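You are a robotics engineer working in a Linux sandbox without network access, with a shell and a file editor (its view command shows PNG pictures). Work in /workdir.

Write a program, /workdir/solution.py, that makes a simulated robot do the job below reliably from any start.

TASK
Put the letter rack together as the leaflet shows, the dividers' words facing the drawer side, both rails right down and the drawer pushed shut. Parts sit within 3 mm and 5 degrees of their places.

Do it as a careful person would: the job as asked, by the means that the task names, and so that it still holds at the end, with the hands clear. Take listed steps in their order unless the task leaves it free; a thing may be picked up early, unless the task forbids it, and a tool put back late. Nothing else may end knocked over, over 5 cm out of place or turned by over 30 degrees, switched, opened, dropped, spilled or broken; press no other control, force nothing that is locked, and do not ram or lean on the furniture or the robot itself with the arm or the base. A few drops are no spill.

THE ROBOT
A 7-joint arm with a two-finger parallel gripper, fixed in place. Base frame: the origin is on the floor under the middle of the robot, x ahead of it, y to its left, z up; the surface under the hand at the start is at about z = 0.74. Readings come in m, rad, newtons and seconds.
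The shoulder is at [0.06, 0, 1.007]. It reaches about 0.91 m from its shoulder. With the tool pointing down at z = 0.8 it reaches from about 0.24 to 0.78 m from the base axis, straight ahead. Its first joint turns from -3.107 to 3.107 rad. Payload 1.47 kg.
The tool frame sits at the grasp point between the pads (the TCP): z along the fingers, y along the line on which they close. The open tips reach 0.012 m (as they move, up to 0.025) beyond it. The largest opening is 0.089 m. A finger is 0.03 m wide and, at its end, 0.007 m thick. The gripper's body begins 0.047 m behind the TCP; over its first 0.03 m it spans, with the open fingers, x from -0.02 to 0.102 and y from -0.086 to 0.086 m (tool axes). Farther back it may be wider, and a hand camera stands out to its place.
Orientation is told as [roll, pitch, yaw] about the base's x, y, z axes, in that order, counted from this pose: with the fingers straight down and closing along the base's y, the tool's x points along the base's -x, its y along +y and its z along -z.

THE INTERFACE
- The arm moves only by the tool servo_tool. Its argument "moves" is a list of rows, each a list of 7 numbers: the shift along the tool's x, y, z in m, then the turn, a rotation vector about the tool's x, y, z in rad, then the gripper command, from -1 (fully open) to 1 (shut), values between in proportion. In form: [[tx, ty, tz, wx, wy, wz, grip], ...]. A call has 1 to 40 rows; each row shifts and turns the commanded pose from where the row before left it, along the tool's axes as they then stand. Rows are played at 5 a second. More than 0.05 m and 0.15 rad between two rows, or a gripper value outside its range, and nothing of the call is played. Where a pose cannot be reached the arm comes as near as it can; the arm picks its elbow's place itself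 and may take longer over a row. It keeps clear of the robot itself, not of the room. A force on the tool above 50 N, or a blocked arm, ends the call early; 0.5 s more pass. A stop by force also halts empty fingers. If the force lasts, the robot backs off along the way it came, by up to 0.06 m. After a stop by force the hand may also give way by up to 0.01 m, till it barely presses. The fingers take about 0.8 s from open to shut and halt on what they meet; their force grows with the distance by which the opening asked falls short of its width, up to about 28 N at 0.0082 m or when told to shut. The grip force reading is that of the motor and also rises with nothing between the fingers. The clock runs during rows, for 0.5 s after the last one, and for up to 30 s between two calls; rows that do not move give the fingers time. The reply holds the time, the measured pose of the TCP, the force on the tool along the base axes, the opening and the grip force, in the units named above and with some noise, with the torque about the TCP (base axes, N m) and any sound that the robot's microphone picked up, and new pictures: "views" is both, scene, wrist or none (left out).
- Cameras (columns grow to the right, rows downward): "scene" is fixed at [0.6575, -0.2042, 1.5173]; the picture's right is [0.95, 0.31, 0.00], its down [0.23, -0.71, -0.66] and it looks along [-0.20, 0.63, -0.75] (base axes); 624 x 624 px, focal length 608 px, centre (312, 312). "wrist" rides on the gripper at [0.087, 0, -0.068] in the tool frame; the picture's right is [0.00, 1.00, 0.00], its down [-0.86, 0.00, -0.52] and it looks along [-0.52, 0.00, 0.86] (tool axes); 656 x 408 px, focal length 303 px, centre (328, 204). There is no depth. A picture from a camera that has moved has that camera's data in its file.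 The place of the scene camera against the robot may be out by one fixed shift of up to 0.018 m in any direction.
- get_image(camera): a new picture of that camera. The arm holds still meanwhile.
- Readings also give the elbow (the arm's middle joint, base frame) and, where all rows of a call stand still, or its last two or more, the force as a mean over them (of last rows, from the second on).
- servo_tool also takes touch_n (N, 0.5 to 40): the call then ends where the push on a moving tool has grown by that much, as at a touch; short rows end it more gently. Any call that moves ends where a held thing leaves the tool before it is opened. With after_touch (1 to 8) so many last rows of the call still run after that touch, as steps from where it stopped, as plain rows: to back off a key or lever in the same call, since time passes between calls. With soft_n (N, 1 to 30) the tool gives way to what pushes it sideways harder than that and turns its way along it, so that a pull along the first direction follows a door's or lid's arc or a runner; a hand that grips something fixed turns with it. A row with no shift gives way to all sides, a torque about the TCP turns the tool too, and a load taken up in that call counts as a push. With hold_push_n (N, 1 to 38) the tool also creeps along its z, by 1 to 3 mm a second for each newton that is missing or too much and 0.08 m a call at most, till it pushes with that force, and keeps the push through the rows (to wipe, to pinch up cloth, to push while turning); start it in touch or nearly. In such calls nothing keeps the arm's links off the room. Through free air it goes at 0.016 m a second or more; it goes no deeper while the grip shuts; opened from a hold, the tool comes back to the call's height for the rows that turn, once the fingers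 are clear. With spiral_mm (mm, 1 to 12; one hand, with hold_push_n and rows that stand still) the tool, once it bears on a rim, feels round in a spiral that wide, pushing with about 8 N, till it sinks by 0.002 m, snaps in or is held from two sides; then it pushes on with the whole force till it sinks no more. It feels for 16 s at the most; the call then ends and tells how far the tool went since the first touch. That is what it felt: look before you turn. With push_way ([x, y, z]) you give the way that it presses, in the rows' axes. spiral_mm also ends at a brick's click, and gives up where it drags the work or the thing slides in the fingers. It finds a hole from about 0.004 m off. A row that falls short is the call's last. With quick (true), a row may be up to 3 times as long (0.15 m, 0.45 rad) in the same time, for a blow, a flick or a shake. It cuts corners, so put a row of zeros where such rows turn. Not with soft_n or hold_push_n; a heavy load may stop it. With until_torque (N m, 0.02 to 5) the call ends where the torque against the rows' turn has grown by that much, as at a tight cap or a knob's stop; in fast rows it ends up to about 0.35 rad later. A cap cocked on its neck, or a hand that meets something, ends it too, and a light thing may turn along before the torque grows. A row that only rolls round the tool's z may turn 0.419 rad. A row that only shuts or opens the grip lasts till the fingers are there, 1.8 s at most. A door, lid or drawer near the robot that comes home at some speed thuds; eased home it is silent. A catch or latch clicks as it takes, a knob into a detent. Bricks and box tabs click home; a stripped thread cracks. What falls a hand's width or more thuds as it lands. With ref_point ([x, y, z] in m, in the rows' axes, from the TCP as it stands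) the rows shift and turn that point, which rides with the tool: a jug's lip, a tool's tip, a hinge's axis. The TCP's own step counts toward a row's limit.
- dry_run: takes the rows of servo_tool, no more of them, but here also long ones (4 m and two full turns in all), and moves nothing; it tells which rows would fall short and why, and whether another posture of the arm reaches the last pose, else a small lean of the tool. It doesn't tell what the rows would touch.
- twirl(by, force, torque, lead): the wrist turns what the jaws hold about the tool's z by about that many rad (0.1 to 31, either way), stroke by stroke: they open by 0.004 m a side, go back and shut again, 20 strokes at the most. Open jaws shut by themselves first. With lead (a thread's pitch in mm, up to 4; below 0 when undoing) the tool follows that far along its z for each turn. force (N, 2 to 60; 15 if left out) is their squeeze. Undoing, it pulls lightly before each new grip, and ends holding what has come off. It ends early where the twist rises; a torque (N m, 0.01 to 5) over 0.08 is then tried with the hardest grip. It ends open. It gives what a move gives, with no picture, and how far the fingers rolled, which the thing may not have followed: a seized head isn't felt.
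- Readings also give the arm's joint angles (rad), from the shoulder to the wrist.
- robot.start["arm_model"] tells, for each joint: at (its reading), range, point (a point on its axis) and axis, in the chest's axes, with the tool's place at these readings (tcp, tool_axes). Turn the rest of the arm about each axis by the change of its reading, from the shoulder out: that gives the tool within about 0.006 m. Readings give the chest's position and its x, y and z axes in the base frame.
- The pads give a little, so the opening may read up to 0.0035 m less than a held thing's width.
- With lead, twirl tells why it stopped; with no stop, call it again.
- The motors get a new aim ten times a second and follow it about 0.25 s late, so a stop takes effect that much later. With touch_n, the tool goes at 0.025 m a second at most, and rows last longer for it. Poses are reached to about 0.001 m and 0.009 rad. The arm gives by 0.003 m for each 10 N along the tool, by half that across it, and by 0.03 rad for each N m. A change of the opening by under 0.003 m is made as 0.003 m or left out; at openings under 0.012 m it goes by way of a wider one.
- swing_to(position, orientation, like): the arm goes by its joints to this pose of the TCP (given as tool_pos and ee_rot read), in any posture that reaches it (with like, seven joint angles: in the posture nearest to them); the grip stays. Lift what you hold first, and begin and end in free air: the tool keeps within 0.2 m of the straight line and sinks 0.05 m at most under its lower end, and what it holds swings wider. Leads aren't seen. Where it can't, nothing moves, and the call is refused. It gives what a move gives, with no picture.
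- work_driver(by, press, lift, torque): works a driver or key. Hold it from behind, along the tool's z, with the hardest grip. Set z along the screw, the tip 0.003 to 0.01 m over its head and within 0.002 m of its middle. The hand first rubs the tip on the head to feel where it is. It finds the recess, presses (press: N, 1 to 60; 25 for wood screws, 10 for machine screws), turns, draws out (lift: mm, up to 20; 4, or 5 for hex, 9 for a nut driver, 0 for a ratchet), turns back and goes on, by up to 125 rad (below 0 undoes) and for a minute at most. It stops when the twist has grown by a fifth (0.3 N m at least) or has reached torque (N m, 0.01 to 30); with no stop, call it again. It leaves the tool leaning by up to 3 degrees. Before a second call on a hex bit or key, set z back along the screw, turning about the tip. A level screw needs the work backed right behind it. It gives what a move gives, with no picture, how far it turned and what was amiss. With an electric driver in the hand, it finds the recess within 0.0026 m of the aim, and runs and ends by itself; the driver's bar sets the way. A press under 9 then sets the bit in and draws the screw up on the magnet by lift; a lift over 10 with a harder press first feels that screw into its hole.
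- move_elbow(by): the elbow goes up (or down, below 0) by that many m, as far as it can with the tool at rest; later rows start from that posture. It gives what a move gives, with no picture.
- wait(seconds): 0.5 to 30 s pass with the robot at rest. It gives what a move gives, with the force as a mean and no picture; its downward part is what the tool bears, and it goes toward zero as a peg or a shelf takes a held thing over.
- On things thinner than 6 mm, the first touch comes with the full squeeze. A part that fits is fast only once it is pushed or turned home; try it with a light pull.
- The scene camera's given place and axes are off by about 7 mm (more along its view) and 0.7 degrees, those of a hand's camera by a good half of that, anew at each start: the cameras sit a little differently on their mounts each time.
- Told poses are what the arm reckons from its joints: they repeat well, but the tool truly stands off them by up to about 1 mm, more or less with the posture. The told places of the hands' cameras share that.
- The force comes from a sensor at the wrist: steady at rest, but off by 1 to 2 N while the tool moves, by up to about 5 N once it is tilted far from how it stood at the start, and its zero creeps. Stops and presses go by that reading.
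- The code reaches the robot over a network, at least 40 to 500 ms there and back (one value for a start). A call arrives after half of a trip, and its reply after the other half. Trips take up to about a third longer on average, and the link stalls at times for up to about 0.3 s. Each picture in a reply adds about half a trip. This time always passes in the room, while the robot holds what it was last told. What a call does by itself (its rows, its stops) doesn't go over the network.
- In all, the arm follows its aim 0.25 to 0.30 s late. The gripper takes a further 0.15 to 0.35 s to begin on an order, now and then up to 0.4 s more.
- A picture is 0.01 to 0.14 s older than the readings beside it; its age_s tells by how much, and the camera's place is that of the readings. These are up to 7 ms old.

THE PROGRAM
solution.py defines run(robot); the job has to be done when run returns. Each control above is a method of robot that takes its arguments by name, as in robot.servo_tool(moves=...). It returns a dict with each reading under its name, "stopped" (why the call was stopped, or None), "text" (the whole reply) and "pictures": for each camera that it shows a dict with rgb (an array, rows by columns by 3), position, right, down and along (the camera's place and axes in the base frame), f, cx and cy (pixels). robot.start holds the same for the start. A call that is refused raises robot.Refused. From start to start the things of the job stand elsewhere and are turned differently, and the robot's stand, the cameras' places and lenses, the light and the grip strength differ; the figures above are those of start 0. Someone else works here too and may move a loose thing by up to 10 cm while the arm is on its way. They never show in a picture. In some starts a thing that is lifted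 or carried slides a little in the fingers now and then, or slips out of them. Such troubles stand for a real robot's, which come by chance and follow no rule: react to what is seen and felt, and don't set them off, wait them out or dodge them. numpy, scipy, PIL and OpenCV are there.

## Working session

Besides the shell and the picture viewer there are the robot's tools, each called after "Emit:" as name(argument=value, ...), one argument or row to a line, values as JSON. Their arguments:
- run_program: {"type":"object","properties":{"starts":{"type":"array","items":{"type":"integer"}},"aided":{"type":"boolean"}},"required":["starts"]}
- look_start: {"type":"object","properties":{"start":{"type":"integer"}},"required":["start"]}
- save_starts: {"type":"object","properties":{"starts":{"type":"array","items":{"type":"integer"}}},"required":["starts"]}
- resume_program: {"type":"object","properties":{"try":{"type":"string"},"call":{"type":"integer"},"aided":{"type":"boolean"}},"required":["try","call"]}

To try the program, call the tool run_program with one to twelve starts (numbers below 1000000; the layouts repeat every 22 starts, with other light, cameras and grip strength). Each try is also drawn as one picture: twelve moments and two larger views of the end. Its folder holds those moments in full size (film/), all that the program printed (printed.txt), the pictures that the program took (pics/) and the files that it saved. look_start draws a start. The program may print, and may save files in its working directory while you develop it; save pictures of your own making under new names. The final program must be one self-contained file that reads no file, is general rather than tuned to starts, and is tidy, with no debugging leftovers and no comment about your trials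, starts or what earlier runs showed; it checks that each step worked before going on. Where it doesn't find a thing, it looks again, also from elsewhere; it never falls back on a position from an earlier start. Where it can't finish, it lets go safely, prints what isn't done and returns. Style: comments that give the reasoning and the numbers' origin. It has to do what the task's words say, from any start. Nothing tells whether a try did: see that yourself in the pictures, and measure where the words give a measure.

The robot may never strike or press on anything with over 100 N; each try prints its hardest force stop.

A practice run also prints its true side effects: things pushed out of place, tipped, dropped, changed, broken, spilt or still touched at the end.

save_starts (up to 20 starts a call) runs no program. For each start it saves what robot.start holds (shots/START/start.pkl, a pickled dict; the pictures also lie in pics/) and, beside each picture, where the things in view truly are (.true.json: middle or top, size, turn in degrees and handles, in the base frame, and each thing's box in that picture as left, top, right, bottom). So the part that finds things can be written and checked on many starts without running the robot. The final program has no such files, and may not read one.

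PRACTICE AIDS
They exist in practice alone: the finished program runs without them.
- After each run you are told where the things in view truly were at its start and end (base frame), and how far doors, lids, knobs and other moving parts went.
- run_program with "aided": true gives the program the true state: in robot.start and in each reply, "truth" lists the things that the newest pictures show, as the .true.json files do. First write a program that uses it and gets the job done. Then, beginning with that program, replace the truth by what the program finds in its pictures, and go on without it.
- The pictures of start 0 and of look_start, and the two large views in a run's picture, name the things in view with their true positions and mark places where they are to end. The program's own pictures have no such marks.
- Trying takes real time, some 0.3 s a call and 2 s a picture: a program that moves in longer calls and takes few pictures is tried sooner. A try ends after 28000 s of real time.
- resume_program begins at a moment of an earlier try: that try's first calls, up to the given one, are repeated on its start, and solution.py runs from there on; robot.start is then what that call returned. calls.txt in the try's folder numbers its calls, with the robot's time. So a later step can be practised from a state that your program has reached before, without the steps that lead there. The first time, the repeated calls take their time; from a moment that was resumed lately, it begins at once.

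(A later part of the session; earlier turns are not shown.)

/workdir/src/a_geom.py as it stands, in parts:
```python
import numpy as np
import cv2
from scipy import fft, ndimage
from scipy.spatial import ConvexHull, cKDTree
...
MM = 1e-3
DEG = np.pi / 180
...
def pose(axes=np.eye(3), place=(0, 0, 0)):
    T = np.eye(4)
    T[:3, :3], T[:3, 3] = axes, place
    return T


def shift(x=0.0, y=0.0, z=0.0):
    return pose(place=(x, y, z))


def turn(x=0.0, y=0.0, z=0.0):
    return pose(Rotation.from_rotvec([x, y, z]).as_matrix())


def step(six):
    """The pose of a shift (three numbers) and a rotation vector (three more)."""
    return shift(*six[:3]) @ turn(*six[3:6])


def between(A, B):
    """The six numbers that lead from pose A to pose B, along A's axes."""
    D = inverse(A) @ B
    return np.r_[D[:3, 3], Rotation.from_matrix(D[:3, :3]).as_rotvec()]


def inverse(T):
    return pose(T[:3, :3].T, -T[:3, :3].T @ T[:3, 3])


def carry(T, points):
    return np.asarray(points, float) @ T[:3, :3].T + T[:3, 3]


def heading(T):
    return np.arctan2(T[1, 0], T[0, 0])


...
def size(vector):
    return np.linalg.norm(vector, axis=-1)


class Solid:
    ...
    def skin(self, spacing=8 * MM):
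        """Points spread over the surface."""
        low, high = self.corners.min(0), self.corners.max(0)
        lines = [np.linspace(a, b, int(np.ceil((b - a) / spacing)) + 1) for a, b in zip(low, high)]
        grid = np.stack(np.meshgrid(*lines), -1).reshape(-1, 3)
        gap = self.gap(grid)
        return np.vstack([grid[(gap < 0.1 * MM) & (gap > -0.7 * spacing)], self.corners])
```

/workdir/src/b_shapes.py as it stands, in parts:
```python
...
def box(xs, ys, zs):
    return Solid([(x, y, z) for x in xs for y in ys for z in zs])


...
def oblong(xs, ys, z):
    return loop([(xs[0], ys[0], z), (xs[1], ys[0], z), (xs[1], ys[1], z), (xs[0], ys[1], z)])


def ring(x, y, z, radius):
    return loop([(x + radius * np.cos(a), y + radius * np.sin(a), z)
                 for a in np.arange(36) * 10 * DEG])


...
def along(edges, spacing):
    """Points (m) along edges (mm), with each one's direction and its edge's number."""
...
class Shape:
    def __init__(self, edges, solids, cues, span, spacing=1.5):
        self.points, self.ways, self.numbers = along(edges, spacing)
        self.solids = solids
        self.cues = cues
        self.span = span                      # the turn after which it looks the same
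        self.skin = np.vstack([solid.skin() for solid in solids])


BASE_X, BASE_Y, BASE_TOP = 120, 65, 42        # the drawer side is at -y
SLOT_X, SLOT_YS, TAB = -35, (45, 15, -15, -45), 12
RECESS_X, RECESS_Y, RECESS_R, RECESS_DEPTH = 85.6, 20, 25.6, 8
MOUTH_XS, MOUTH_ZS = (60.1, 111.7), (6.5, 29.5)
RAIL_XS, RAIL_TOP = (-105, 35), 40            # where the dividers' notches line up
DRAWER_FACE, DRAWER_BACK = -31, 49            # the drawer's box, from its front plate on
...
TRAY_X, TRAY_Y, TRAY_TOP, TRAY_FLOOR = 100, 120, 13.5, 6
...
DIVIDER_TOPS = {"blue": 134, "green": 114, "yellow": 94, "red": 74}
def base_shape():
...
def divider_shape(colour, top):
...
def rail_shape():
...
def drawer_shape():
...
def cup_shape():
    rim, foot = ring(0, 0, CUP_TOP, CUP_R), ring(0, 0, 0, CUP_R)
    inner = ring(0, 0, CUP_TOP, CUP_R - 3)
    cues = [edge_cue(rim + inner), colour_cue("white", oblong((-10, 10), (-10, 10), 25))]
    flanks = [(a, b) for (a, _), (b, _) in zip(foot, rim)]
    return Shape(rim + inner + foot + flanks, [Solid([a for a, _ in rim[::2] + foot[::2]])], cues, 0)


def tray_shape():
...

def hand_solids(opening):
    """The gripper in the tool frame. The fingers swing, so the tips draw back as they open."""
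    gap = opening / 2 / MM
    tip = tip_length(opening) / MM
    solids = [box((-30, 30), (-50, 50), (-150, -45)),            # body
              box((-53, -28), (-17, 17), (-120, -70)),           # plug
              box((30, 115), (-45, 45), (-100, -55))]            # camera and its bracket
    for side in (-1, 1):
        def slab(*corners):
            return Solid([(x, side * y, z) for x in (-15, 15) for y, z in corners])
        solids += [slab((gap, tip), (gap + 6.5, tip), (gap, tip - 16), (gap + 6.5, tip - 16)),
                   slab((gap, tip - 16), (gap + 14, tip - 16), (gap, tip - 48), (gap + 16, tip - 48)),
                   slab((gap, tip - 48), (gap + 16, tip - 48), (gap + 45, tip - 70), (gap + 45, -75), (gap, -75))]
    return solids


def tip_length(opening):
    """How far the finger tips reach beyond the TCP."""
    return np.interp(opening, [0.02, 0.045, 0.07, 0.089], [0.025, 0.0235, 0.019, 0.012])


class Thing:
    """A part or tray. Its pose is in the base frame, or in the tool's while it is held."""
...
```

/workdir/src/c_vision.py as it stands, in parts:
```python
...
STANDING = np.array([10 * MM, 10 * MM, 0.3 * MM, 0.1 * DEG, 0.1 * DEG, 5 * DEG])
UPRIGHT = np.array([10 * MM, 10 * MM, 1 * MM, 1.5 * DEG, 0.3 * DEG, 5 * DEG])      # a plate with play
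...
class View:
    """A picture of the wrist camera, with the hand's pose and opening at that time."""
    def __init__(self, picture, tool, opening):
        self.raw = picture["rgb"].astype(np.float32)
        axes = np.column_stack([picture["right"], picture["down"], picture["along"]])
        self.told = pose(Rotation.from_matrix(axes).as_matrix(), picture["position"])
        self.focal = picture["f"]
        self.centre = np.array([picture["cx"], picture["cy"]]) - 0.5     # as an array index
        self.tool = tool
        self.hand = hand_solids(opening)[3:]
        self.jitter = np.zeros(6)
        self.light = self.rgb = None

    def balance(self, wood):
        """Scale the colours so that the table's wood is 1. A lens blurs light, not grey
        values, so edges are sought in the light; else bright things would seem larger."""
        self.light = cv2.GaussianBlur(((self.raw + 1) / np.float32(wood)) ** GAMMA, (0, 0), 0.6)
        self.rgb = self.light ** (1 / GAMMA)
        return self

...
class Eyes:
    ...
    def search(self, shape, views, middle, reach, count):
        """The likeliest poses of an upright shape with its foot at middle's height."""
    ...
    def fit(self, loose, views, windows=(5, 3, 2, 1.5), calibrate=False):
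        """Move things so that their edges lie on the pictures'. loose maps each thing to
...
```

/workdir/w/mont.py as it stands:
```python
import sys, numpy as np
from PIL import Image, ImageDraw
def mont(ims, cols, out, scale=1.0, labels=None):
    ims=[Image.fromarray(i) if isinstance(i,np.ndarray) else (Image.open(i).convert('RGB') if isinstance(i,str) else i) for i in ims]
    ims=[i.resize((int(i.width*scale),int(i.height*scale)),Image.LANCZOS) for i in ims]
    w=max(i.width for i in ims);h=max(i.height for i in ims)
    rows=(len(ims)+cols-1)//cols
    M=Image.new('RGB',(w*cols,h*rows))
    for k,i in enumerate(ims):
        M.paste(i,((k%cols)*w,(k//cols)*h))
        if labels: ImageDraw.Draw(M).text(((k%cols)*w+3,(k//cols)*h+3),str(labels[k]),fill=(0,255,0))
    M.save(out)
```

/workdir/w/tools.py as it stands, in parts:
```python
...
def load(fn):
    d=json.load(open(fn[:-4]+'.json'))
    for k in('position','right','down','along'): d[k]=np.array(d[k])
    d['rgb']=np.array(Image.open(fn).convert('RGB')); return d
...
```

```bash
cd /workdir/src && python - <<'E'
s=open('b_shapes.py').read()
s=s.replace('''    """How far the finger tips reach beyond the TCP."""
    return np.interp(opening, [0.02, 0.045, 0.07, 0.089], [0.025, 0.0235, 0.019, 0.012])''','''    """How far the tips reach beyond the TCP: 12 to 25 mm, on links 55 mm long."""
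    return np.sqrt(0.055 ** 2 - (opening / 2 - 0.009) ** 2) - 0.030''')
s=s.replace('''def hand_solids(opening):
    """The gripper in the tool frame. The fingers swing, so the tips draw back as they open."""
    gap = opening / 2 / MM
    tip = tip_length(opening) / MM
''','''@cache
def hand_shape(opening_mm):
    """The gripper in the tool frame. The fingers swing, so the tips draw back as they open."""
    gap = opening_mm / 2
    tip = tip_length(opening_mm * MM) / MM
''').replace('''(gap + 45, -75), (gap, -75))]
    return solids''','''(gap + 45, -75), (gap, -75))]
    return Shape([], solids, [], 2 * np.pi)''')
s=s.replace('''        self.skin = np.vstack([solid.skin() for solid in solids])
''','''        self.skin = np.vstack([solid.skin() for solid in solids])
        self.bounds = box(*np.column_stack([self.skin.min(0), self.skin.max(0)]) / MM)

    def gap(self, points, limit):
        """The least distance of the points from the shape, if that is under limit."""
        points = points[self.bounds.gap(points) < limit]
        return min(solid.gap(points).min(initial=limit) for solid in self.solids)
''')
open('b_shapes.py','w').write(s)
s=open('a_geom.py').read()
s=s.replace("import numpy as np\nimport cv2\n","from functools import cache\n\nimport cv2\nimport numpy as np\n")
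s=s.replace('''def inverse(T):''','''def blend(A, B, share):
    return A @ step(share * between(A, B))


def inverse(T):''')
open('a_geom.py','w').write(s)
s=open('c_vision.py').read()
s=s.replace("hand_solids(opening)[3:]","hand_shape(round(opening / MM)).solids[3:]")
open('c_vision.py','w').write(s)
E
cat > d_arm.py <<'E'


# ----------------------------------------------------------------------------
# Moving: straight lines for short moves, arcs round the shoulder for long ones.
# ----------------------------------------------------------------------------

DOWN = pose(np.diag([-1.0, 1, -1]))           # the tool's axes where ee_rot reads zero
OUTWARD = pose(np.diag([1.0, -1, -1]))        # fingers down, the camera on the +x side
FULL_OPENING = 0.089
SPIN_LIMIT = 2.6                              # joint 7 ends at 3.05 rad; the elbow's sway takes the rest


class Trouble(Exception):
    """A step did not work out; the text says how."""


class Arm:
    def __init__(self, robot):
        self.robot = robot
        start = robot.start
        self.shoulder = np.array(start["chest position"]) + start["arm_model"]["point"][1]
        self.read(start)
        self.aim = self.tool                  # the commanded pose, from which rows count
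        self.grip = -1.0

    def read(self, reply):
        self.reply = reply
        self.tool = pose(Rotation.from_euler("xyz", reply["ee_rot"]).as_matrix(), reply["tool_pos"]) @ DOWN
        self.opening = reply["opening"]
        self.force = np.array(reply.get("mean force", reply["wrist_force"]))
        self.stopped = reply.get("stopped")

    def slack(self, T):
        """How much farther the arm could stretch at this pose. From the arm's model: the
        wrist lies 0.247 m behind the TCP and 0.076 m off its axis, 0.649 m out at most."""
        wrist = T[:3, 3] - 0.247 * T[:3, 2] - self.shoulder
        lengthwise = wrist @ T[:3, 2]
        return 0.649 - np.hypot(lengthwise, size(wrist - lengthwise * T[:3, 2]) - 0.076)

    def bearing(self, point):
        """The direction and the level distance of a point from the shoulder."""
        x, y = (point - self.shoulder)[:2]
        return np.arctan2(y, x), np.hypot(x, y)

    def radial(self, direction, distance, z):
        """An upright frame at that place, its x pointing away from the shoulder."""
        return shift(*self.shoulder[:2]) @ turn(z=direction) @ shift(distance, 0, z)

    def to_polar(self, T):
        """Direction, distance, height, two angles of lean, and the spin about the fingers.
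        The spin is 0 with the camera outward, which is the middle of joint 7's range."""
        direction, distance = self.bearing(T[:3, 3])
        local = turn(z=-direction) @ T @ OUTWARD
        axis = np.cross([0, 0, 1], local[:3, 2])
        lean = axis / (size(axis) + 1e-12) * np.arctan2(size(axis), local[2, 2])
        return np.array([direction, distance, T[2, 3], *lean[:2], heading(turn(*-lean) @ local)])

    def from_polar(self, polar):
        return self.radial(*polar[:3]) @ turn(*polar[3:5]) @ turn(z=polar[5]) @ OUTWARD

    def reaches(self, T):
        return self.slack(T) > 6 * MM and abs(self.to_polar(T)[5]) < SPIN_LIMIT

    def move(self, *goals, pace=25 * MM, rest=0, **options):
        """Go straight through the goals, by pace in each row. Tells whether it got there."""
        path = [self.aim]
        for goal in goals:
            here = path[-1]
            change = between(here, goal)
            # A turn counts as the way of a point 0.2 m off.
            count = int(np.ceil(max(size(change[:3]), 0.2 * size(change[3:]), 1e-9) / pace))
            path += [blend(here, goal, (k + 1) / count) for k in range(count)]
        path += [path[-1]] * rest
        for first in range(0, len(path) - 1, 40):
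            piece = path[first:first + 41]
            rows = [[*between(a, b).tolist(), self.grip] for a, b in zip(piece, piece[1:])]
            self.read(self.robot.servo_tool(moves=rows, **options))
            self.aim = piece[-1]
            if self.stopped:
                self.aim = self.where_stopped(piece)
                return False
        return True

    def where_stopped(self, path):
        """The commanded pose after a stop: on the path after a touch, else as measured."""
        if "row's line" not in self.stopped:
            return self.tool
        fine = [blend(a, b, share) for a, b in zip(path, path[1:]) for share in np.linspace(0, 1, 21)]
        return min(fine, key=lambda T: size(T[:3, 3] - self.tool[:3, 3]))

    def rest(self, **options):
        """Stand still for a moment, for a steady force reading or picture."""
        self.move(rest=2, **options)

    def open_to(self, opening):
        self.grip = float(1 - 2 * opening / FULL_OPENING)
        self.move(rest=1)
E
cat > e_bench.py <<'E'


# ----------------------------------------------------------------------------
# The bench: what stands where, how to find it, and how to get round it.
# ----------------------------------------------------------------------------

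TABLE = 0.74                                  # the table's height, as the task gives it


class Bench:
    def __init__(self, robot):
        self.arm = Arm(robot)
        self.eyes = Eyes()
        picture = robot.start["pictures"]["wrist"]
        self.lens = inverse(self.arm.tool) @ View(picture, self.arm.tool, 0).told
        self.wood = None
        self.table = TABLE
        # The scene camera is aimed at the work, which tells where to look first.
        scene = robot.start["pictures"]["scene"]
        way = np.array(scene["along"])
        self.ahead = self.arm.bearing(scene["position"] + way * (TABLE - scene["position"][2]) / way[2])[0]

        rail, tray = rail_shape(), tray_shape()
        self.base = Thing("base", base_shape())
        self.dividers = [Thing(f"{colour} divider", divider_shape(colour, top))
                         for colour, top in DIVIDER_TOPS.items()]
        self.rails = [Thing("first rail", rail), Thing("second rail", rail)]
        self.drawer = Thing("drawer", drawer_shape())
        self.cup = Thing("pen cup", cup_shape())
        self.trays = [Thing("divider tray", tray), Thing("fittings tray", tray)]
        self.things = [self.base, *self.dividers, *self.rails, self.drawer, self.cup, *self.trays]
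        self.eyes.things = self.things

    # -- getting about --------------------------------------------------------

    def room(self, tool, opening, spare=(), limit=20 * MM):
        """The least gap between the hand with its load and all else but the spared things."""
        moving = [(tool, hand_shape(round(opening / MM)))]
        moving += [(tool @ t.at, t.shape) for t in self.things if t.held]
        fixed = [t for t in self.things if t.at is not None and not t.held and t not in spare]
        for place, shape in moving:
            limit = min(limit, carry(place, shape.skin)[:, 2].min() - self.table)
            for thing in fixed:
                relative = inverse(thing.at) @ place
                limit = thing.shape.gap(carry(relative, shape.skin), limit)
                limit = shape.gap(carry(inverse(relative), thing.shape.skin), limit)
        return limit

    def travel(self, goal):
        """Go to a pose through free air, rising no more than is needed."""
        arm = self.arm
        start, end = arm.to_polar(arm.aim), arm.to_polar(goal)
        needed = min(12 * MM, *(self.room(T, arm.opening) - 1 * MM for T in (arm.aim, goal)))
        for lift in [None, *np.arange(0, 0.2, 0.03)]:
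            stops = [start, end]
            if lift is not None:
                stops[1:1] = [self.raised(polar, max(start[2], end[2]) + lift) for polar in stops]
            path = []
            for a, b in zip(stops, stops[1:]):
                # Rows of 25 mm or 0.12 rad at most, the arc round the shoulder included.
                count = int(size((b - a) * [0.7, 1, 1, 0.25, 0.25, 0.22]) / 0.025) + 1
                path += [arm.from_polar(a + (b - a) * (k + 1) / count) for k in range(count)]
            if all(arm.slack(T) > 2 * MM and self.room(T, arm.opening) >= needed for T in path):
                break
        else:
            raise Trouble("there is no free way for the hand")
        if not arm.move(*path, pace=35 * MM):
            raise Trouble(f"the hand was stopped on its way ({arm.stopped})")
        miss = between(arm.tool, goal)
        if size(miss[:3]) > 2.5 * MM or size(miss[3:]) > 1 * DEG:
            # More than the arm's own scatter: the count of the commanded pose has drifted.
            arm.aim = arm.tool
            arm.move(goal)

    def raised(self, polar, z):
        """The same polar pose at another height, drawn in until it is within reach."""
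        polar = np.r_[polar[:2], z, polar[3:]]
        while self.arm.slack(self.arm.from_polar(polar)) < 6 * MM and polar[1] > 0.3:
            polar[1] -= 5 * MM
        return polar

    # -- looking --------------------------------------------------------------

    def look(self):
        self.arm.rest(views="wrist")
        view = View(self.arm.reply["pictures"]["wrist"], self.arm.tool, self.arm.opening)
        return view if self.wood is None else view.balance(self.wood)

    def look_at(self, point, distance, spin=0.0, lean=0.0):
        """A picture with the point a little above its middle, clear of the fingers.
        The fingers lean outward by lean, or by as much more as the reach demands."""
        direction, out = self.arm.bearing(point)
        in_hand = carry(self.lens, [0, -0.1 * distance, distance])
        for extra in np.arange(0, 0.9, 0.05):
            goal = self.arm.from_polar([direction, out, point[2], 0, -lean - extra, spin]) @ shift(*-in_hand)
            if self.arm.slack(goal) > 20 * MM:
                break
        self.travel(goal)
        return self.look()

    def survey(self, sweep=(-0.5, 0.0, 0.5), distance=0.68):
        """Pictures of the table, side by side, from high enough to clear all on it."""
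        start = self.arm.bearing(self.arm.tool[:3, 3])[0]
        views = []
        for offset in sorted(sweep, reverse=bool(start > self.ahead)):
            point = self.arm.radial(self.ahead + offset, distance, self.table)[:3, 3]
            views.append(self.look_at(point, 0.44, lean=0.6))
        if self.wood is None:
            # The middle rows of these pictures show mostly bare table.
            self.wood = np.median(np.concatenate([v.raw[200:300, 220:440].reshape(-1, 3) for v in views]), 0)
        return [view.balance(self.wood) for view in views]

    def foot_height(self, thing):
        if thing is self.base or thing in self.trays:
            return self.table
        return self.table + (TRAY_FLOOR + (thing in self.dividers)) * MM

    def leeway(self, thing):
        return UPRIGHT if thing in self.dividers + self.rails else STANDING

    def spot(self, thing, views, middle, reach, tries=3):
        """Search the views for a thing round middle. Tells whether it was found."""
        before, thing.at = thing.at, None
        twins = [t for t in self.things if t.shape is thing.shape and t.at is not None and not t.held]
        found = []
        for place, score in self.eyes.search(thing.shape, views, np.r_[middle[:2], self.foot_height(thing)],
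                                             reach, tries + len(twins)):
            if all(size(place[:2, 3] - twin.at[:2, 3]) > 25 * MM for twin in twins):
                thing.at = place
                share = self.eyes.fit({thing: self.leeway(thing)}, views)[0]
                found.append((score * share, thing.at))
        merit, thing.at = max(found, key=lambda pair: pair[0], default=(0, None))
        print(f"  spot {thing.name}: {[round(m, 2) for m, _ in found]}")
        if merit < (0.22 if thing in self.trays else 0.3):
            thing.at = before
            return False
        return True

    def calibrate(self, views):
        """Find how the camera sits on the hand from views of the base from all round."""
        leeway = STANDING + [0, 0, 2 * MM, 0, 0, 0]
        share = self.eyes.fit({self.base: leeway}, views, (10, 8, 6, 4, 3, 2, 1.5, 1.5), calibrate=True)[0]
        self.table = self.base.at[2, 3]
        print(f"  calibrate {share:.2f} {np.round(self.eyes.mount / MM, 1)} table {self.table:.4f}")
        return share
E
cat > f_job.py <<'E'


# ----------------------------------------------------------------------------
# The job, step by step as in the leaflet.
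# ----------------------------------------------------------------------------

BASE_OUTLINE = along(oblong((-BASE_X, BASE_X), (-BASE_Y, BASE_Y), 0), 8)[0]
UPRIGHT_REACH = 0.705                         # how far out a divider can be lifted upright


def tray_gap(points, tray_at):
    """The least level distance of the points from a tray (below 0: they overlap it)."""
    beyond = np.abs(carry(inverse(tray_at), points)[:, :2]) - np.array([TRAY_X, TRAY_Y]) * MM
    return (size(beyond.clip(0)) + beyond.max(1).clip(max=0)).min()


def glide(*stops):
    """Poses about 10 mm or 4 degrees apart along straight lines through the stops."""
    path = [stops[0]]
    for a, b in zip(stops, stops[1:]):
        change = between(a, b)
        count = int(max(size(change[:3]) / (10 * MM), size(change[3:]) / (4 * DEG))) + 1
        path += [blend(a, b, (k + 1) / count) for k in range(count)]
    return path


class Job(Bench):
    def find_all(self):
        views = self.survey()
        middle = self.arm.radial(self.ahead, 0.6, 0)[:3, 3]
        if not any(self.spot(self.base, [view], middle, 0.35, 2) for view in (views[1], views[0], views[2])):
            raise Trouble("the base is not to be seen")
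        top = carry(self.base.at, [0, 0, BASE_TOP * MM])
        side = np.sign(self.arm.bearing(self.arm.tool[:3, 3])[0] - self.ahead)
        rounds = [self.look_at(top, 0.34, spin) for spin in (1.9 * side, 0, -1.9 * side)]
        self.calibrate(views + rounds)
        self.overview = views + rounds
        for thing in self.things[1:]:
            if not self.spot(thing, views, middle, 0.5):
                print("missing", thing.name)
        self.trays.sort(key=lambda tray: size(tray.at[:2, 3] - self.dividers[0].at[:2, 3]))

    # -- step 1: the base -----------------------------------------------------

    def tray_pull(self):
        """The shift of the dividers' tray that brings all of them within upright reach."""
        direction, distance = max((self.arm.bearing(d.at[:3, 3]) for d in self.dividers), key=lambda b: b[1])
        return carry(turn(z=direction), [min(0, UPRIGHT_REACH - distance), 0, 0])

    def work_spot(self):
        """A pose for the base, drawer side to the robot, with room to turn it on the spot."""
        arm = self.arm
        swept = along(ring(0, 0, 0, np.hypot(BASE_X, BASE_Y)), 30)[0]
        pulled = shift(*self.tray_pull()) @ self.trays[0].at
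        spots = []
        for direction in self.ahead + np.arange(-0.5, 0.5, 0.02):
            for distance in np.arange(0.40, 0.50, 0.01):
                spot = arm.radial(direction, distance, self.table) @ turn(z=-90 * DEG)
                gap = min(*(tray_gap(carry(spot, swept), tray.at) for tray in self.trays),
                          tray_gap(carry(spot, BASE_OUTLINE), pulled))
                way = size(spot[:2, 3] - self.base.at[:2, 3])
                spots.append((min(gap, 25 * MM) - 0.1 * way, spot))
        return max(spots, key=lambda pair: pair[0])[1]

    def base_way(self, spot):
        """Poses for the base from where it is to the spot, past the trays. The leaflet
        stands close behind it, so it first comes toward the robot and turns later."""
        start = self.base.at
        arrived = pose(start[:3, :3], spot[:3, 3])
        frame = turn(z=self.arm.bearing(start[:3, 3])[0])
        ways = []
        for inward in (0.01, 0.04, 0.08):
            for aside in np.arange(-0.06, 0.061, 0.015):
                via = shift(*carry(frame, [-inward, aside, 0])) @ start
                for stops in ((start, arrived), (start, via, arrived)):
                    path = glide(*stops)
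                    gaps = [min(tray_gap(carry(T, BASE_OUTLINE), t.at) for t in self.trays) for T in path]
                    ways.append((min(*gaps, 10 * MM) - 0.1 * MM * len(path), path))
        merit, path = max(ways, key=lambda pair: pair[0])
        print(f"  base way merit {merit / MM:.1f}")
        return path, glide(arrived, spot)

    def bring_base(self):
        """Slide the base to where every step can be done, its drawer side free."""
        arm, base = self.arm, self.base
        spot = self.work_spot()
        # One finger goes into the cup's recess, the other in front of the base. The 30 mm
        # wide finger meets the recess's wall with its edges. The span gives the leverage.
        inner = RECESS_Y - np.sqrt(RECESS_R ** 2 - 15 ** 2)
        span = (inner + BASE_Y) * MM
        height = (BASE_TOP - RECESS_DEPTH + 1.5) * MM + tip_length(span)
        grips = [shift(RECESS_X * MM, (inner - BASE_Y) / 2 * MM, height) @ turn(z=spin) @ OUTWARD
                 for spin in (0, np.pi)]
        for _ in range(4):
            miss = between(base.at, spot)
            print(f"  base off by {np.round(miss[:2] / MM)} {miss[5] / DEG:.0f}")
            if size(miss[:2]) < 15 * MM and abs(miss[5]) < 8 * DEG:
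                return
            if arm.slack(base.at @ shift(z=20 * MM) @ grips[0]) < 6 * MM:
                self.hook_base()
            else:
                slide, twist = self.base_way(spot)
                plans = [(grip, self.usable([T @ grip for T in slide + twist], span + 14 * MM)) for grip in grips]
                grip, path = max(plans, key=lambda plan: len(plan[1]))
                print(f"  drag {len(path)} of {len(slide + twist)}")
                if not path:
                    raise Trouble("the hand finds no room at the base")
                arm.open_to(span + 14 * MM)
                self.travel(shift(z=20 * MM) @ path[0])
                if arm.move(path[0], pace=3 * MM, touch_n=6):
                    arm.open_to(0)
                    print("  grip", arm.opening)
                    arm.move(*path, pace=16 * MM)
                    print("  after", arm.opening, arm.stopped, arm.force, arm.reply["wrist_torque"])
                    base.at = shift(z=self.table - (arm.aim @ inverse(grip))[2, 3]) @ arm.aim @ inverse(grip)
                    arm.open_to(span + 14 * MM)
                arm.move(shift(z=25 * MM) @ arm.aim)
            view = self.look_at(carry(base.at, [0, 0, BASE_TOP * MM]), 0.3, arm.to_polar(arm.aim)[5])
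            if not self.spot(base, [view], base.at[:3, 3], 0.15, 2):
                raise Trouble("the base is lost")

    def usable(self, path, opening):
        """The first part of a path for the hand that is within reach and free."""
        for count, T in enumerate(path):
            if not self.arm.reaches(T) or self.room(T, opening, spare=[self.base]) < 5 * MM:
                return path[:count]
        return path

    def hook_base(self):
        """Draw the base 6 cm nearer, with the shut fingers leaning into its recess."""
        arm, base = self.arm, self.base
        floor = carry(base.at, np.array([RECESS_X, RECESS_Y, BASE_TOP - RECESS_DEPTH + 2.5]) * MM)
        direction, distance = arm.bearing(floor)
        arm.open_to(0)
        for lean in np.arange(0.1, 0.7, 0.05):
            for spin in (np.pi / 2, -np.pi / 2):
                hook = arm.from_polar([direction, distance, floor[2], 0, -lean, spin]) @ shift(z=-tip_length(0))
                above = shift(z=20 * MM) @ hook
                pulled = shift(*carry(turn(z=direction), [-0.075, 0, 0])) @ hook
                path = glide(above, hook, pulled)
                if len(self.usable(path, 0)) == len(path):
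                    self.travel(above)
                    arm.move(hook, pace=3 * MM, touch_n=6)
                    arm.move(pulled, pace=10 * MM)
                    print("  hooked", lean, arm.stopped, arm.force)
                    arm.move(shift(z=25 * MM) @ blend(pulled, hook, 0.05))
                    return
        raise Trouble("the base is out of reach")

    def work(self):
        self.find_all()
        self.bring_base()


def run(robot):
    try:
        Job(robot).work()
    except Trouble as trouble:
        print("Not done:", trouble)
E
cat > z_dev.py <<'E'


import pickle, sys, time, traceback, builtins
_log=open('dev.txt','w'); _calls=[]; _print=builtins.print
np.set_printoptions(linewidth=200,suppress=True,precision=3)
def print(*a):
    _print('%3d'%len(_calls),*a,file=_log,flush=True)
class _Robot:
    def __init__(s,r): s.r=r; s.start=r.start; s.Refused=r.Refused
    def __getattr__(s,n):
        def f(**k):
            r=getattr(s.r,n)(**k); _calls.append((n,k,r)); return r
        return f
_run=run; _jobs=[]; _init=Job.__init__; _fits=[]
def _i(s,r): _init(s,r); _jobs.append(s)
Job.__init__=_i
_look=Job.look
def _l(s):
    v=_look(s); v.call=len(_calls); return v
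Job.look=_l
_fit=Eyes.fit
def _f(s,loose,views,*a,**k):
    before={t.name:(None if t.at is None else t.at.copy(),t.held) for t in s.things}
    q=_fit(s,loose,views,*a,**k)
    _fits.append(dict(call=len(_calls),views=[v.call for v in views],loose={t.name:l for t,l in loose.items()},before=before,after={t.name:(None if t.at is None else t.at.copy(),t.held) for t in s.things},mount=s.mount.copy(),q=q,args=(a,k)))
    return q
Eyes.fit=_f
def run(robot):
    t0=time.time()
    try: _run(_Robot(robot))
    except Exception: print(traceback.format_exc()); _print('CRASH')
    j=_jobs[0]
    print('real %.0f cpu %.0f sim %.0f'%(time.time()-t0,time.process_time(),j.arm.reply['t']))
    pickle.dump(dict(start=robot.start,calls=_calls,fits=_fits,wood=j.wood,things={t.name:(t.at,t.held) for t in j.things}),open('log.pkl','wb'))
E
cat > ../build.py <<'E'
import glob,sys
pat='[a-y]' if 'final' in sys.argv else '[a-z]'
open('/workdir/solution.py','w').write(''.join(open(f).read() for f in sorted(glob.glob(f'/workdir/src/{pat}_*.py'))))
compile(open('/workdir/solution.py').read(),'solution.py','exec')
E
cd .. && python build.py && python - <<'E'
import pickle
st,log=pickle.load(open('/workdir/runs/006_start4/log.pkl','rb'))
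print([ (r.get('mean force'),r['wrist_force']) for n,k,r in log if 'mean force' in r][:3]); print(type(st['pictures']['scene']['position']))
E
df -h /workdir | tail -1
```

```text
[([0.03, -0.05, 0.08], [0.2, -0.1, 0.2]), ([0.0, -0.11, -0.47], [0.0, -0.2, -0.5]), ([-0.59, -0.9, 7.39], [-1.6, 2.3, 6.9])]
<class 'numpy.ndarray'>
/dev/vda        252G  1.8G   80G   3% /
```

Emit:
run_program(
  starts=[29,34],
)

```text
start 29: the program ran to its end; ended at 153 s after 50 calls; force stops 1, the hardest at 50 N; side effects: none; picture: runs/009_start29/film.png
truly, at the start (base frame, m): letter rack base middle [0.595, 0.402, 0.761], turned 133.0 degrees; red divider middle [0.35, 0.534, 0.784], turned -42.0 degrees; yellow divider middle [0.313, 0.493, 0.794], turned -42.0 degrees; green divider middle [0.424, 0.616, 0.804], turned -42.0 degrees; blue divider middle [0.387, 0.575, 0.814], turned -42.0 degrees; notched rail middle [0.71, 0.219, 0.766], turned 47.0 degrees; notched rail middle [0.746, 0.185, 0.766], turned 47.0 degrees; pen cup middle [0.859, 0.196, 0.783], turned -43.0 degrees; stamp drawer middle [0.774, 0.105, 0.759], turned -43.0 degrees; divider tray middle [0.377, 0.564, 0.749], turned -42.0 degrees
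truly, at the end (base frame, m): letter rack base middle [0.477, 0.276, 0.761], turned -63.0 degrees; red divider middle [0.35, 0.534, 0.784], turned -42.0 degrees; yellow divider middle [0.313, 0.493, 0.794], turned -42.0 degrees; green divider middle [0.424, 0.616, 0.804], turned -42.0 degrees; blue divider middle [0.387, 0.575, 0.814], turned -42.0 degrees; notched rail middle [0.71, 0.219, 0.766], turned 47.0 degrees; notched rail middle [0.746, 0.185, 0.766], turned 47.0 degrees; pen cup middle [0.859, 0.196, 0.783], turned -43.0 degrees; stamp drawer middle [0.774, 0.105, 0.759], turned -43.0 degrees; fittings tray middle [0.771, 0.182, 0.749], turned -43.0 degrees; divider tray middle [0.377, 0.564, 0.749], turned -42.0 degrees; leaflet middle [0.778, 0.542, 0.873], turned -49.0 degrees

start 34: the program ran to its end; ended at 39 s after 13 calls; force stops 0; side effects: none; picture: runs/009_start34/film.png
truly, at the start (base frame, m): letter rack base middle [0.537, 0.468, 0.761], turned 99.0 degrees; red divider middle [0.255, 0.621, 0.784], turned -52.0 degrees; yellow divider middle [0.211, 0.587, 0.794], turned -52.0 degrees; green divider middle [0.341, 0.689, 0.804], turned -52.0 degrees; blue divider middle [0.298, 0.655, 0.814], turned -52.0 degrees; notched rail middle [0.654, 0.294, 0.766], turned 31.0 degrees; notched rail middle [0.68, 0.252, 0.766], turned 31.0 degrees; pen cup middle [0.791, 0.232, 0.783], turned -59.0 degrees; stamp drawer middle [0.685, 0.167, 0.759], turned -59.0 degrees; fittings tray middle [0.703, 0.242, 0.749], turned -59.0 degrees
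truly, at the end (base frame, m): letter rack base middle [0.537, 0.468, 0.761], turned 99.0 degrees; red divider middle [0.255, 0.621, 0.784], turned -52.0 degrees; yellow divider middle [0.211, 0.587, 0.794], turned -52.0 degrees; green divider middle [0.341, 0.689, 0.804], turned -52.0 degrees; blue divider middle [0.298, 0.655, 0.814], turned -52.0 degrees; notched rail middle [0.654, 0.294, 0.766], turned 31.0 degrees; notched rail middle [0.68, 0.252, 0.766], turned 31.0 degrees; pen cup middle [0.791, 0.232, 0.783], turned -59.0 degrees; stamp drawer middle [0.685, 0.167, 0.759], turned -59.0 degrees; leaflet middle [0.713, 0.645, 0.873], turned -42.0 degrees; fittings tray middle [0.703, 0.242, 0.749], turned -59.0 degrees
CRASH
```

```bash
cd /workdir && for d in $(ls -d runs/* | tail -2); do echo $d; cat $d/dev.txt; done
```

```text
runs/009_start29
  6   spot base: [np.float64(0.31), np.float64(0.16)]
 12   calibrate 0.93 [-2.2 -0.7  9.6 -2.1  3.1 -5.   3.7] table 0.7400
 12   spot blue divider: [np.float64(0.35), np.float64(0.0), np.float64(0.01)]
 12   spot green divider: [np.float64(0.54), np.float64(0.01), np.float64(0.03)]
 12   spot yellow divider: [np.float64(0.43), np.float64(0.03), np.float64(0.0)]
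 12   spot red divider: [np.float64(0.52), np.float64(0.03), np.float64(0.04)]
 12   spot first rail: [np.float64(0.69), np.float64(0.66), np.float64(0.07)]
 12   spot second rail: [np.float64(0.66), np.float64(0.07), np.float64(0.07)]
 12   spot drawer: [np.float64(0.47), np.float64(0.05), np.float64(0.04)]
 12   spot pen cup: [np.float64(0.58), np.float64(0.04), np.float64(0.06)]
 12   spot divider tray: [np.float64(0.54), np.float64(0.41), np.float64(0.16)]
 12   spot fittings tray: [np.float64(0.41), np.float64(0.16), np.float64(0.2)]
 12   base off by [ -6. 181.] 171
 12   base way merit 8.0
 12   drag 64 of 64
 16   grip 0.0651
 18   after 0.0365 stopped in row 18: the held thing left the tool; the commanded pose is now the measured one [-6.9 -2.5  5.9] [-0.09, 0.12, 0.59]
 23   spot base: [np.float64(0.6), np.float64(0.24)]
 23   base off by [ 31. -51.] 79
 23   base way merit 9.3
 23   drag 28 of 28
 27   grip 0.0651
 28   after 0.0729 None [ 2.1 -4.2 -0.1] [-0.08, -0.14, -0.7]
 32   spot base: [np.float64(0.78), np.float64(0.39)]
 32   base off by [ 11. -41.] 26
 32   base way merit 9.4
 32   drag 14 of 14
 36   grip 0.0651
 37   after 0.068 stopped in row 14: the force on the tool passed its limit at 50 N (the readings are from after the stop); the commanded pose is now the measured one [-0.4 -0.2 -0.4] [0.25, -0.49, 0.07]
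 41   spot base: [np.float64(0.76), np.float64(0.34)]
 41   base off by [ -2. -16.] 16
 41   base way merit 9.7
 41   drag 9 of 9
 45   grip 0.0651
 46   after 0.0667 None [ 0.7 -2.3  0.2] [0.07, -0.08, -0.81]
 50   spot base: [np.float64(0.74), np.float64(0.31)]
 50 real 125 cpu 23 sim 152
runs/009_start34
  6   spot base: [np.float64(0.53), np.float64(0.32)]
 13   calibrate 0.96 [-2.3 -1.2 -3.2 -3.  -1.  -2.9 -2.8] table 0.7392
 13   spot blue divider: [np.float64(0.51), np.float64(0.0), np.float64(0.0)]
 13   spot green divider: [np.float64(0.3), np.float64(0.02), np.float64(0.03)]
 13 missing green divider
 13   spot yellow divider: [np.float64(0.56), np.float64(0.08), np.float64(0.0)]
 13   spot red divider: [np.float64(0.52), np.float64(0.15), np.float64(0.05)]
 13   spot first rail: [np.float64(0.68), np.float64(0.57), np.float64(0.12)]
 13   spot second rail: [np.float64(0.57), np.float64(0.12), np.float64(0.13)]
 13   spot drawer: [np.float64(0.49), np.float64(0.12), np.float64(0.06)]
 13   spot pen cup: [np.float64(0.61), np.float64(0.08), np.float64(0.04)]
 13   spot divider tray: [np.float64(0.48), np.float64(0.4), np.float64(0.16)]
 13   spot fittings tray: [np.float64(0.4), np.float64(0.16), np.float64(0.13)]
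 13 Traceback (most recent call last):
  File "solution.py", line 973, in run
    try: _run(_Robot(robot))
         ~~~~^^^^^^^^^^^^^^^
  File "solution.py", line 941, in run
    Job(robot).work()
    ~~~~~~~~~~~~~~~^^
  File "solution.py", line 936, in work
    self.bring_base()
    ~~~~~~~~~~~~~~~^^
  File "solution.py", line 870, in bring_base
    spot = self.work_spot()
  File "solution.py", line 838, in work_spot
    pulled = shift(*self.tray_pull()) @ self.trays[0].at
                    ~~~~~~~~~~~~~~^^
  File "solution.py", line 831, in tray_pull
    direction, distance = max((self.arm.bearing(d.at[:3, 3]) for d in self.dividers), key=lambda b: b[1])
                          ~~~^^^^^^^^^^^^^^^^^^^^^^^^^^^^^^^^^^^^^^^^^^^^^^^^^^^^^^^^^^^^^^^^^^^^^^^^^^^^
  File "solution.py", line 831, in <genexpr>
    direction, distance = max((self.arm.bearing(d.at[:3, 3]) for d in self.dividers), key=lambda b: b[1])
                                                ~~~~^^^^^^^
TypeError: 'NoneType' object is not subscriptable

 13 real 41 cpu 20 sim 38
```

```bash
cd /workdir/w && cat > calls.py <<'E'
from lib import *
np.set_printoptions(linewidth=220,precision=3,suppress=True)
d=sorted(glob.glob(f'/workdir/runs/*_start{sys.argv[1]}'))[-1]
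L=pickle.load(open(d+'/log.pkl','rb'))
a,b=(int(x) for x in sys.argv[2:4])
for i,(n,k,r) in enumerate(L['calls'],1):
    if a<=i<=b and 'tool_pos' in r:
        print(i,n[:5],len(k.get('moves',[])),'t%.0f'%r['t'],np.array(r['tool_pos'])*1e3,np.array(r['ee_rot']),'o%.1f'%(r['opening']*1e3),'F',np.array(r.get('mean force',r['wrist_force'])).round(1),'T',r['wrist_torque'],np.array(r['joint angles']).round(2) if len(sys.argv)>4 else '',(r['stopped'] or '')[:50], *[f'{x}={r[x]}' for x in r if 'sound' in x or 'hear' in x])
E
python calls.py 29 1 50 j | awk 'NR%2==1 || (NR>14&&NR<20) || (NR>35 && NR<40)'
```

```text
1 servo 19 t5 [ 198.4  560.7 1071.7] [ 0.     0.597 -1.806] o88.8 F [-0.2  0.7  0.1] T [-0.1, -0.02, -0.04] [ 1.14 -0.07  0.18  2.06  0.03  0.55 -0.03] 
3 servo 15 t10 [ 450.9  425.5 1071.6] [-0.007  0.599 -2.311] o88.8 F [0.3 0.6 0.3] T [-0.09, 0.06, -0.02] [ 0.86 -0.07 -0.03  2.06  0.01  0.55 -0.02] 
5 servo 14 t15 [ 607.7  186.8 1072.6] [ 0.     0.599 -2.814] o88.8 F [ 0.1  0.5 -0.4] T [-0.06, -0.02, -0.05] [ 0.58 -0.07 -0.25  2.06 -0.03  0.55  0.02] 
7 servo 19 t21 [ 607.9  329.6 1021.4] [-0.047 -0.016  1.873] o88.8 F [ 0.2  0.2 -0.3] T [-0.02, 0.03, -0.01] [ 0.77  0.6  -0.37  1.11  0.22  1.42  1.7 ] 
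9 servo 17 t27 [ 610.7  400.2 1029.7] [ 0.006  0.201 -2.51 ] o88.8 F [ 0.5  0.6 -0.2] T [-0.09, 0.05, 0.0] [ 0.65  0.6  -0.04  1.09  0.02  1.25 -0.01] 
11 servo 17 t32 [ 543.6  422.8 1021.8] [ 0.042 -0.018 -0.611] o88.8 F [-0.3  0.4 -0.1] T [-0.05, -0.05, -0.02] [ 0.54  0.61  0.3   1.08 -0.18  1.44 -1.73] 
13 servo 1 t55 [ 543.6  422.6 1021.6] [ 0.042 -0.017 -0.613] o78.0 F [-0.2  0.5 -0.1] T [-0.05, -0.04, -0.01] [ 0.54  0.61  0.3   1.08 -0.18  1.44 -1.73] 
15 servo 7 t64 [562.5 485.8 794.3] [-0.002  0.005  2.318] o78.0 F [0.4 0.3 0.1] T [-0.05, 0.06, 0.0] [ 0.9   1.05 -0.26  0.96  0.24  1.16  1.5 ] 
16 servo 1 t66 [561.1 486.2 795.1] [0.003 0.    2.318] o65.1 F [-2.2  0.3  1.4] T [-0.46, 0.66, 0.01] [ 0.9   1.05 -0.25  0.95  0.24  1.17  1.5 ] 
17 servo 40 t75 [375.6 260.7 794.2] [ 0.002 -0.003 -2.674] o69.7 F [-4.7 -0.5  1.6] T [0.16, 0.23, -0.74] [ 0.89  0.13 -0.2   2.46  0.05  0.56  0.19] 
18 servo 24 t80 [442.7 178.2 799.9] [-0.003 -0.002 -1.412] o36.5 F [-6.9 -2.5  5.9] T [-0.09, 0.12, 0.59] [ 0.62  0.14 -0.18  2.41  0.04  0.59 -1.33] stopped in row 18: the held thing left the tool; t
19 servo 1 t82 [443.9 178.8 799.4] [ 0.     0.    -1.417] o78.3 F [-1.3  0.4  0.9] T [-0.06, -0.04, 0.0] [ 0.61  0.15 -0.18  2.41  0.04  0.58 -1.32] 
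21 servo 10 t86 [452.3 310.  983.2] [ 0.     0.    -1.274] o78.3 F [-0.1  0.3 -0.7] T [-0.05, -0.01, -0.01] [ 0.71  0.09 -0.05  1.88  0.    1.17 -1.2 ] 
23 servo 2 t88 [450.5 309.9 986.6] [ 0.     0.    -1.259] o78.3 F [ 0.   0.3 -0.4] T [-0.04, 0.0, -0.01] [ 0.71  0.08 -0.04  1.89  0.    1.17 -1.22] 
25 servo 12 t93 [441.6 221.9 816.6] [-0.002 -0.004 -2.355] o78.3 F [0. 0. 0.] T [0.0, 0.0, 0.0] [ 0.66  0.16 -0.13  2.33  0.04  0.66 -0.29] 
27 servo 1 t98 [441.8 222.5 796.4] [ 0.    -0.002 -2.351] o65.1 F [0.4 0.4 0.2] T [-0.41, -0.03, 0.14] [ 0.65  0.2  -0.13  2.34  0.04  0.6  -0.29] 
29 servo 1 t106 [490.7 180.  796.3] [ 0.002 -0.003 -1.023] o78.3 F [-0.2 -0.2 -0.5] T [-0.08, 0.0, 0.0] [ 0.5   0.27 -0.1   2.25  0.04  0.62 -1.75] 
31 servo 11 t110 [439.  304.2 987.5] [-0.001  0.    -0.796] o78.3 F [ 0.1  0.5 -0.1] T [-0.06, 0.01, -0.01] [ 0.63  0.04  0.05  1.93 -0.    1.17 -1.67] 
33 servo 1 t113 [439.  303.9 987.4] [ 0.     0.    -0.796] o78.3 F [ 0.4  0.3 -0.4] T [-0.04, 0.05, -0.01] [ 0.63  0.04  0.05  1.93 -0.    1.17 -1.67] 
35 servo 7 t123 [486.8 200.2 795.5] [0.002 0.    1.717] o78.3 F [0.1 0.5 0. ] T [-0.08, 0.01, -0.01] [ 0.7   0.29 -0.26  2.23  0.13  0.64  1.77] 
36 servo 1 t125 [486.2 200.6 795.7] [-0.004 -0.002  1.717] o65.1 F [-0.5  1.5  0.5] T [0.02, -0.29, 0.19] [ 0.7   0.29 -0.26  2.24  0.13  0.63  1.77] 
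37 servo 14 t129 [479.6 179.4 794.8] [0.    0.002 2.023] o68.0 F [-0.4 -0.2 -0.4] T [0.25, -0.49, 0.07] [ 0.64  0.25 -0.24  2.29  0.1   0.61  1.45] stopped in row 14: the force on the tool passed it
38 servo 1 t130 [479.6 179.4 794.8] [0.    0.002 2.023] o77.5 F [-0.   0.5 -0.4] T [-0.07, 0.0, 0.0] [ 0.65  0.25 -0.24  2.29  0.1   0.61  1.45] 
39 servo 1 t131 [479.7 179.6 819.2] [0.    0.002 2.023] o77.5 F [-0.5  0.3 -0.2] T [-0.03, -0.09, -0.01] [ 0.65  0.19 -0.25  2.28  0.07  0.68  1.47] 
41 servo 2 t135 [496.2 235.9 986.1] [-0.002  0.     2.194] o77.5 F [ 0.1  0.4 -0.2] T [-0.06, 0.0, -0.01] [ 0.68  0.07 -0.19  1.9   0.02  1.17  1.43] 
43 servo 8 t139 [478.8 183.8 814.9] [0.004 0.002 1.88 ] o77.5 F [ 0.8  0.5 -0.4] T [-0.08, 0.11, -0.01] [ 0.63  0.21 -0.22  2.27  0.07  0.67  1.62] 
45 servo 1 t143 [478.  185.9 795.3] [-0.001 -0.002  1.88 ] o65.1 F [0.5 2.4 0.6] T [0.06, -0.26, 0.04] [ 0.62  0.25 -0.2   2.29  0.09  0.61  1.61] 
47 servo 1 t148 [487.9 183.6 794.8] [0.002 0.    2.159] o78.3 F [ 0.5 -0.6 -0.2] T [-0.08, 0.02, -0.01] [ 0.57  0.27 -0.17  2.26  0.08  0.62  1.33] 
49 servo 8 t151 [496.6 241.7 985.7] [-0.002  0.     2.346] o78.3 F [ 0.2  0.2 -0.7] T [-0.02, 0.04, -0.01] [ 0.62  0.08 -0.12  1.89  0.01  1.17  1.29] 
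```

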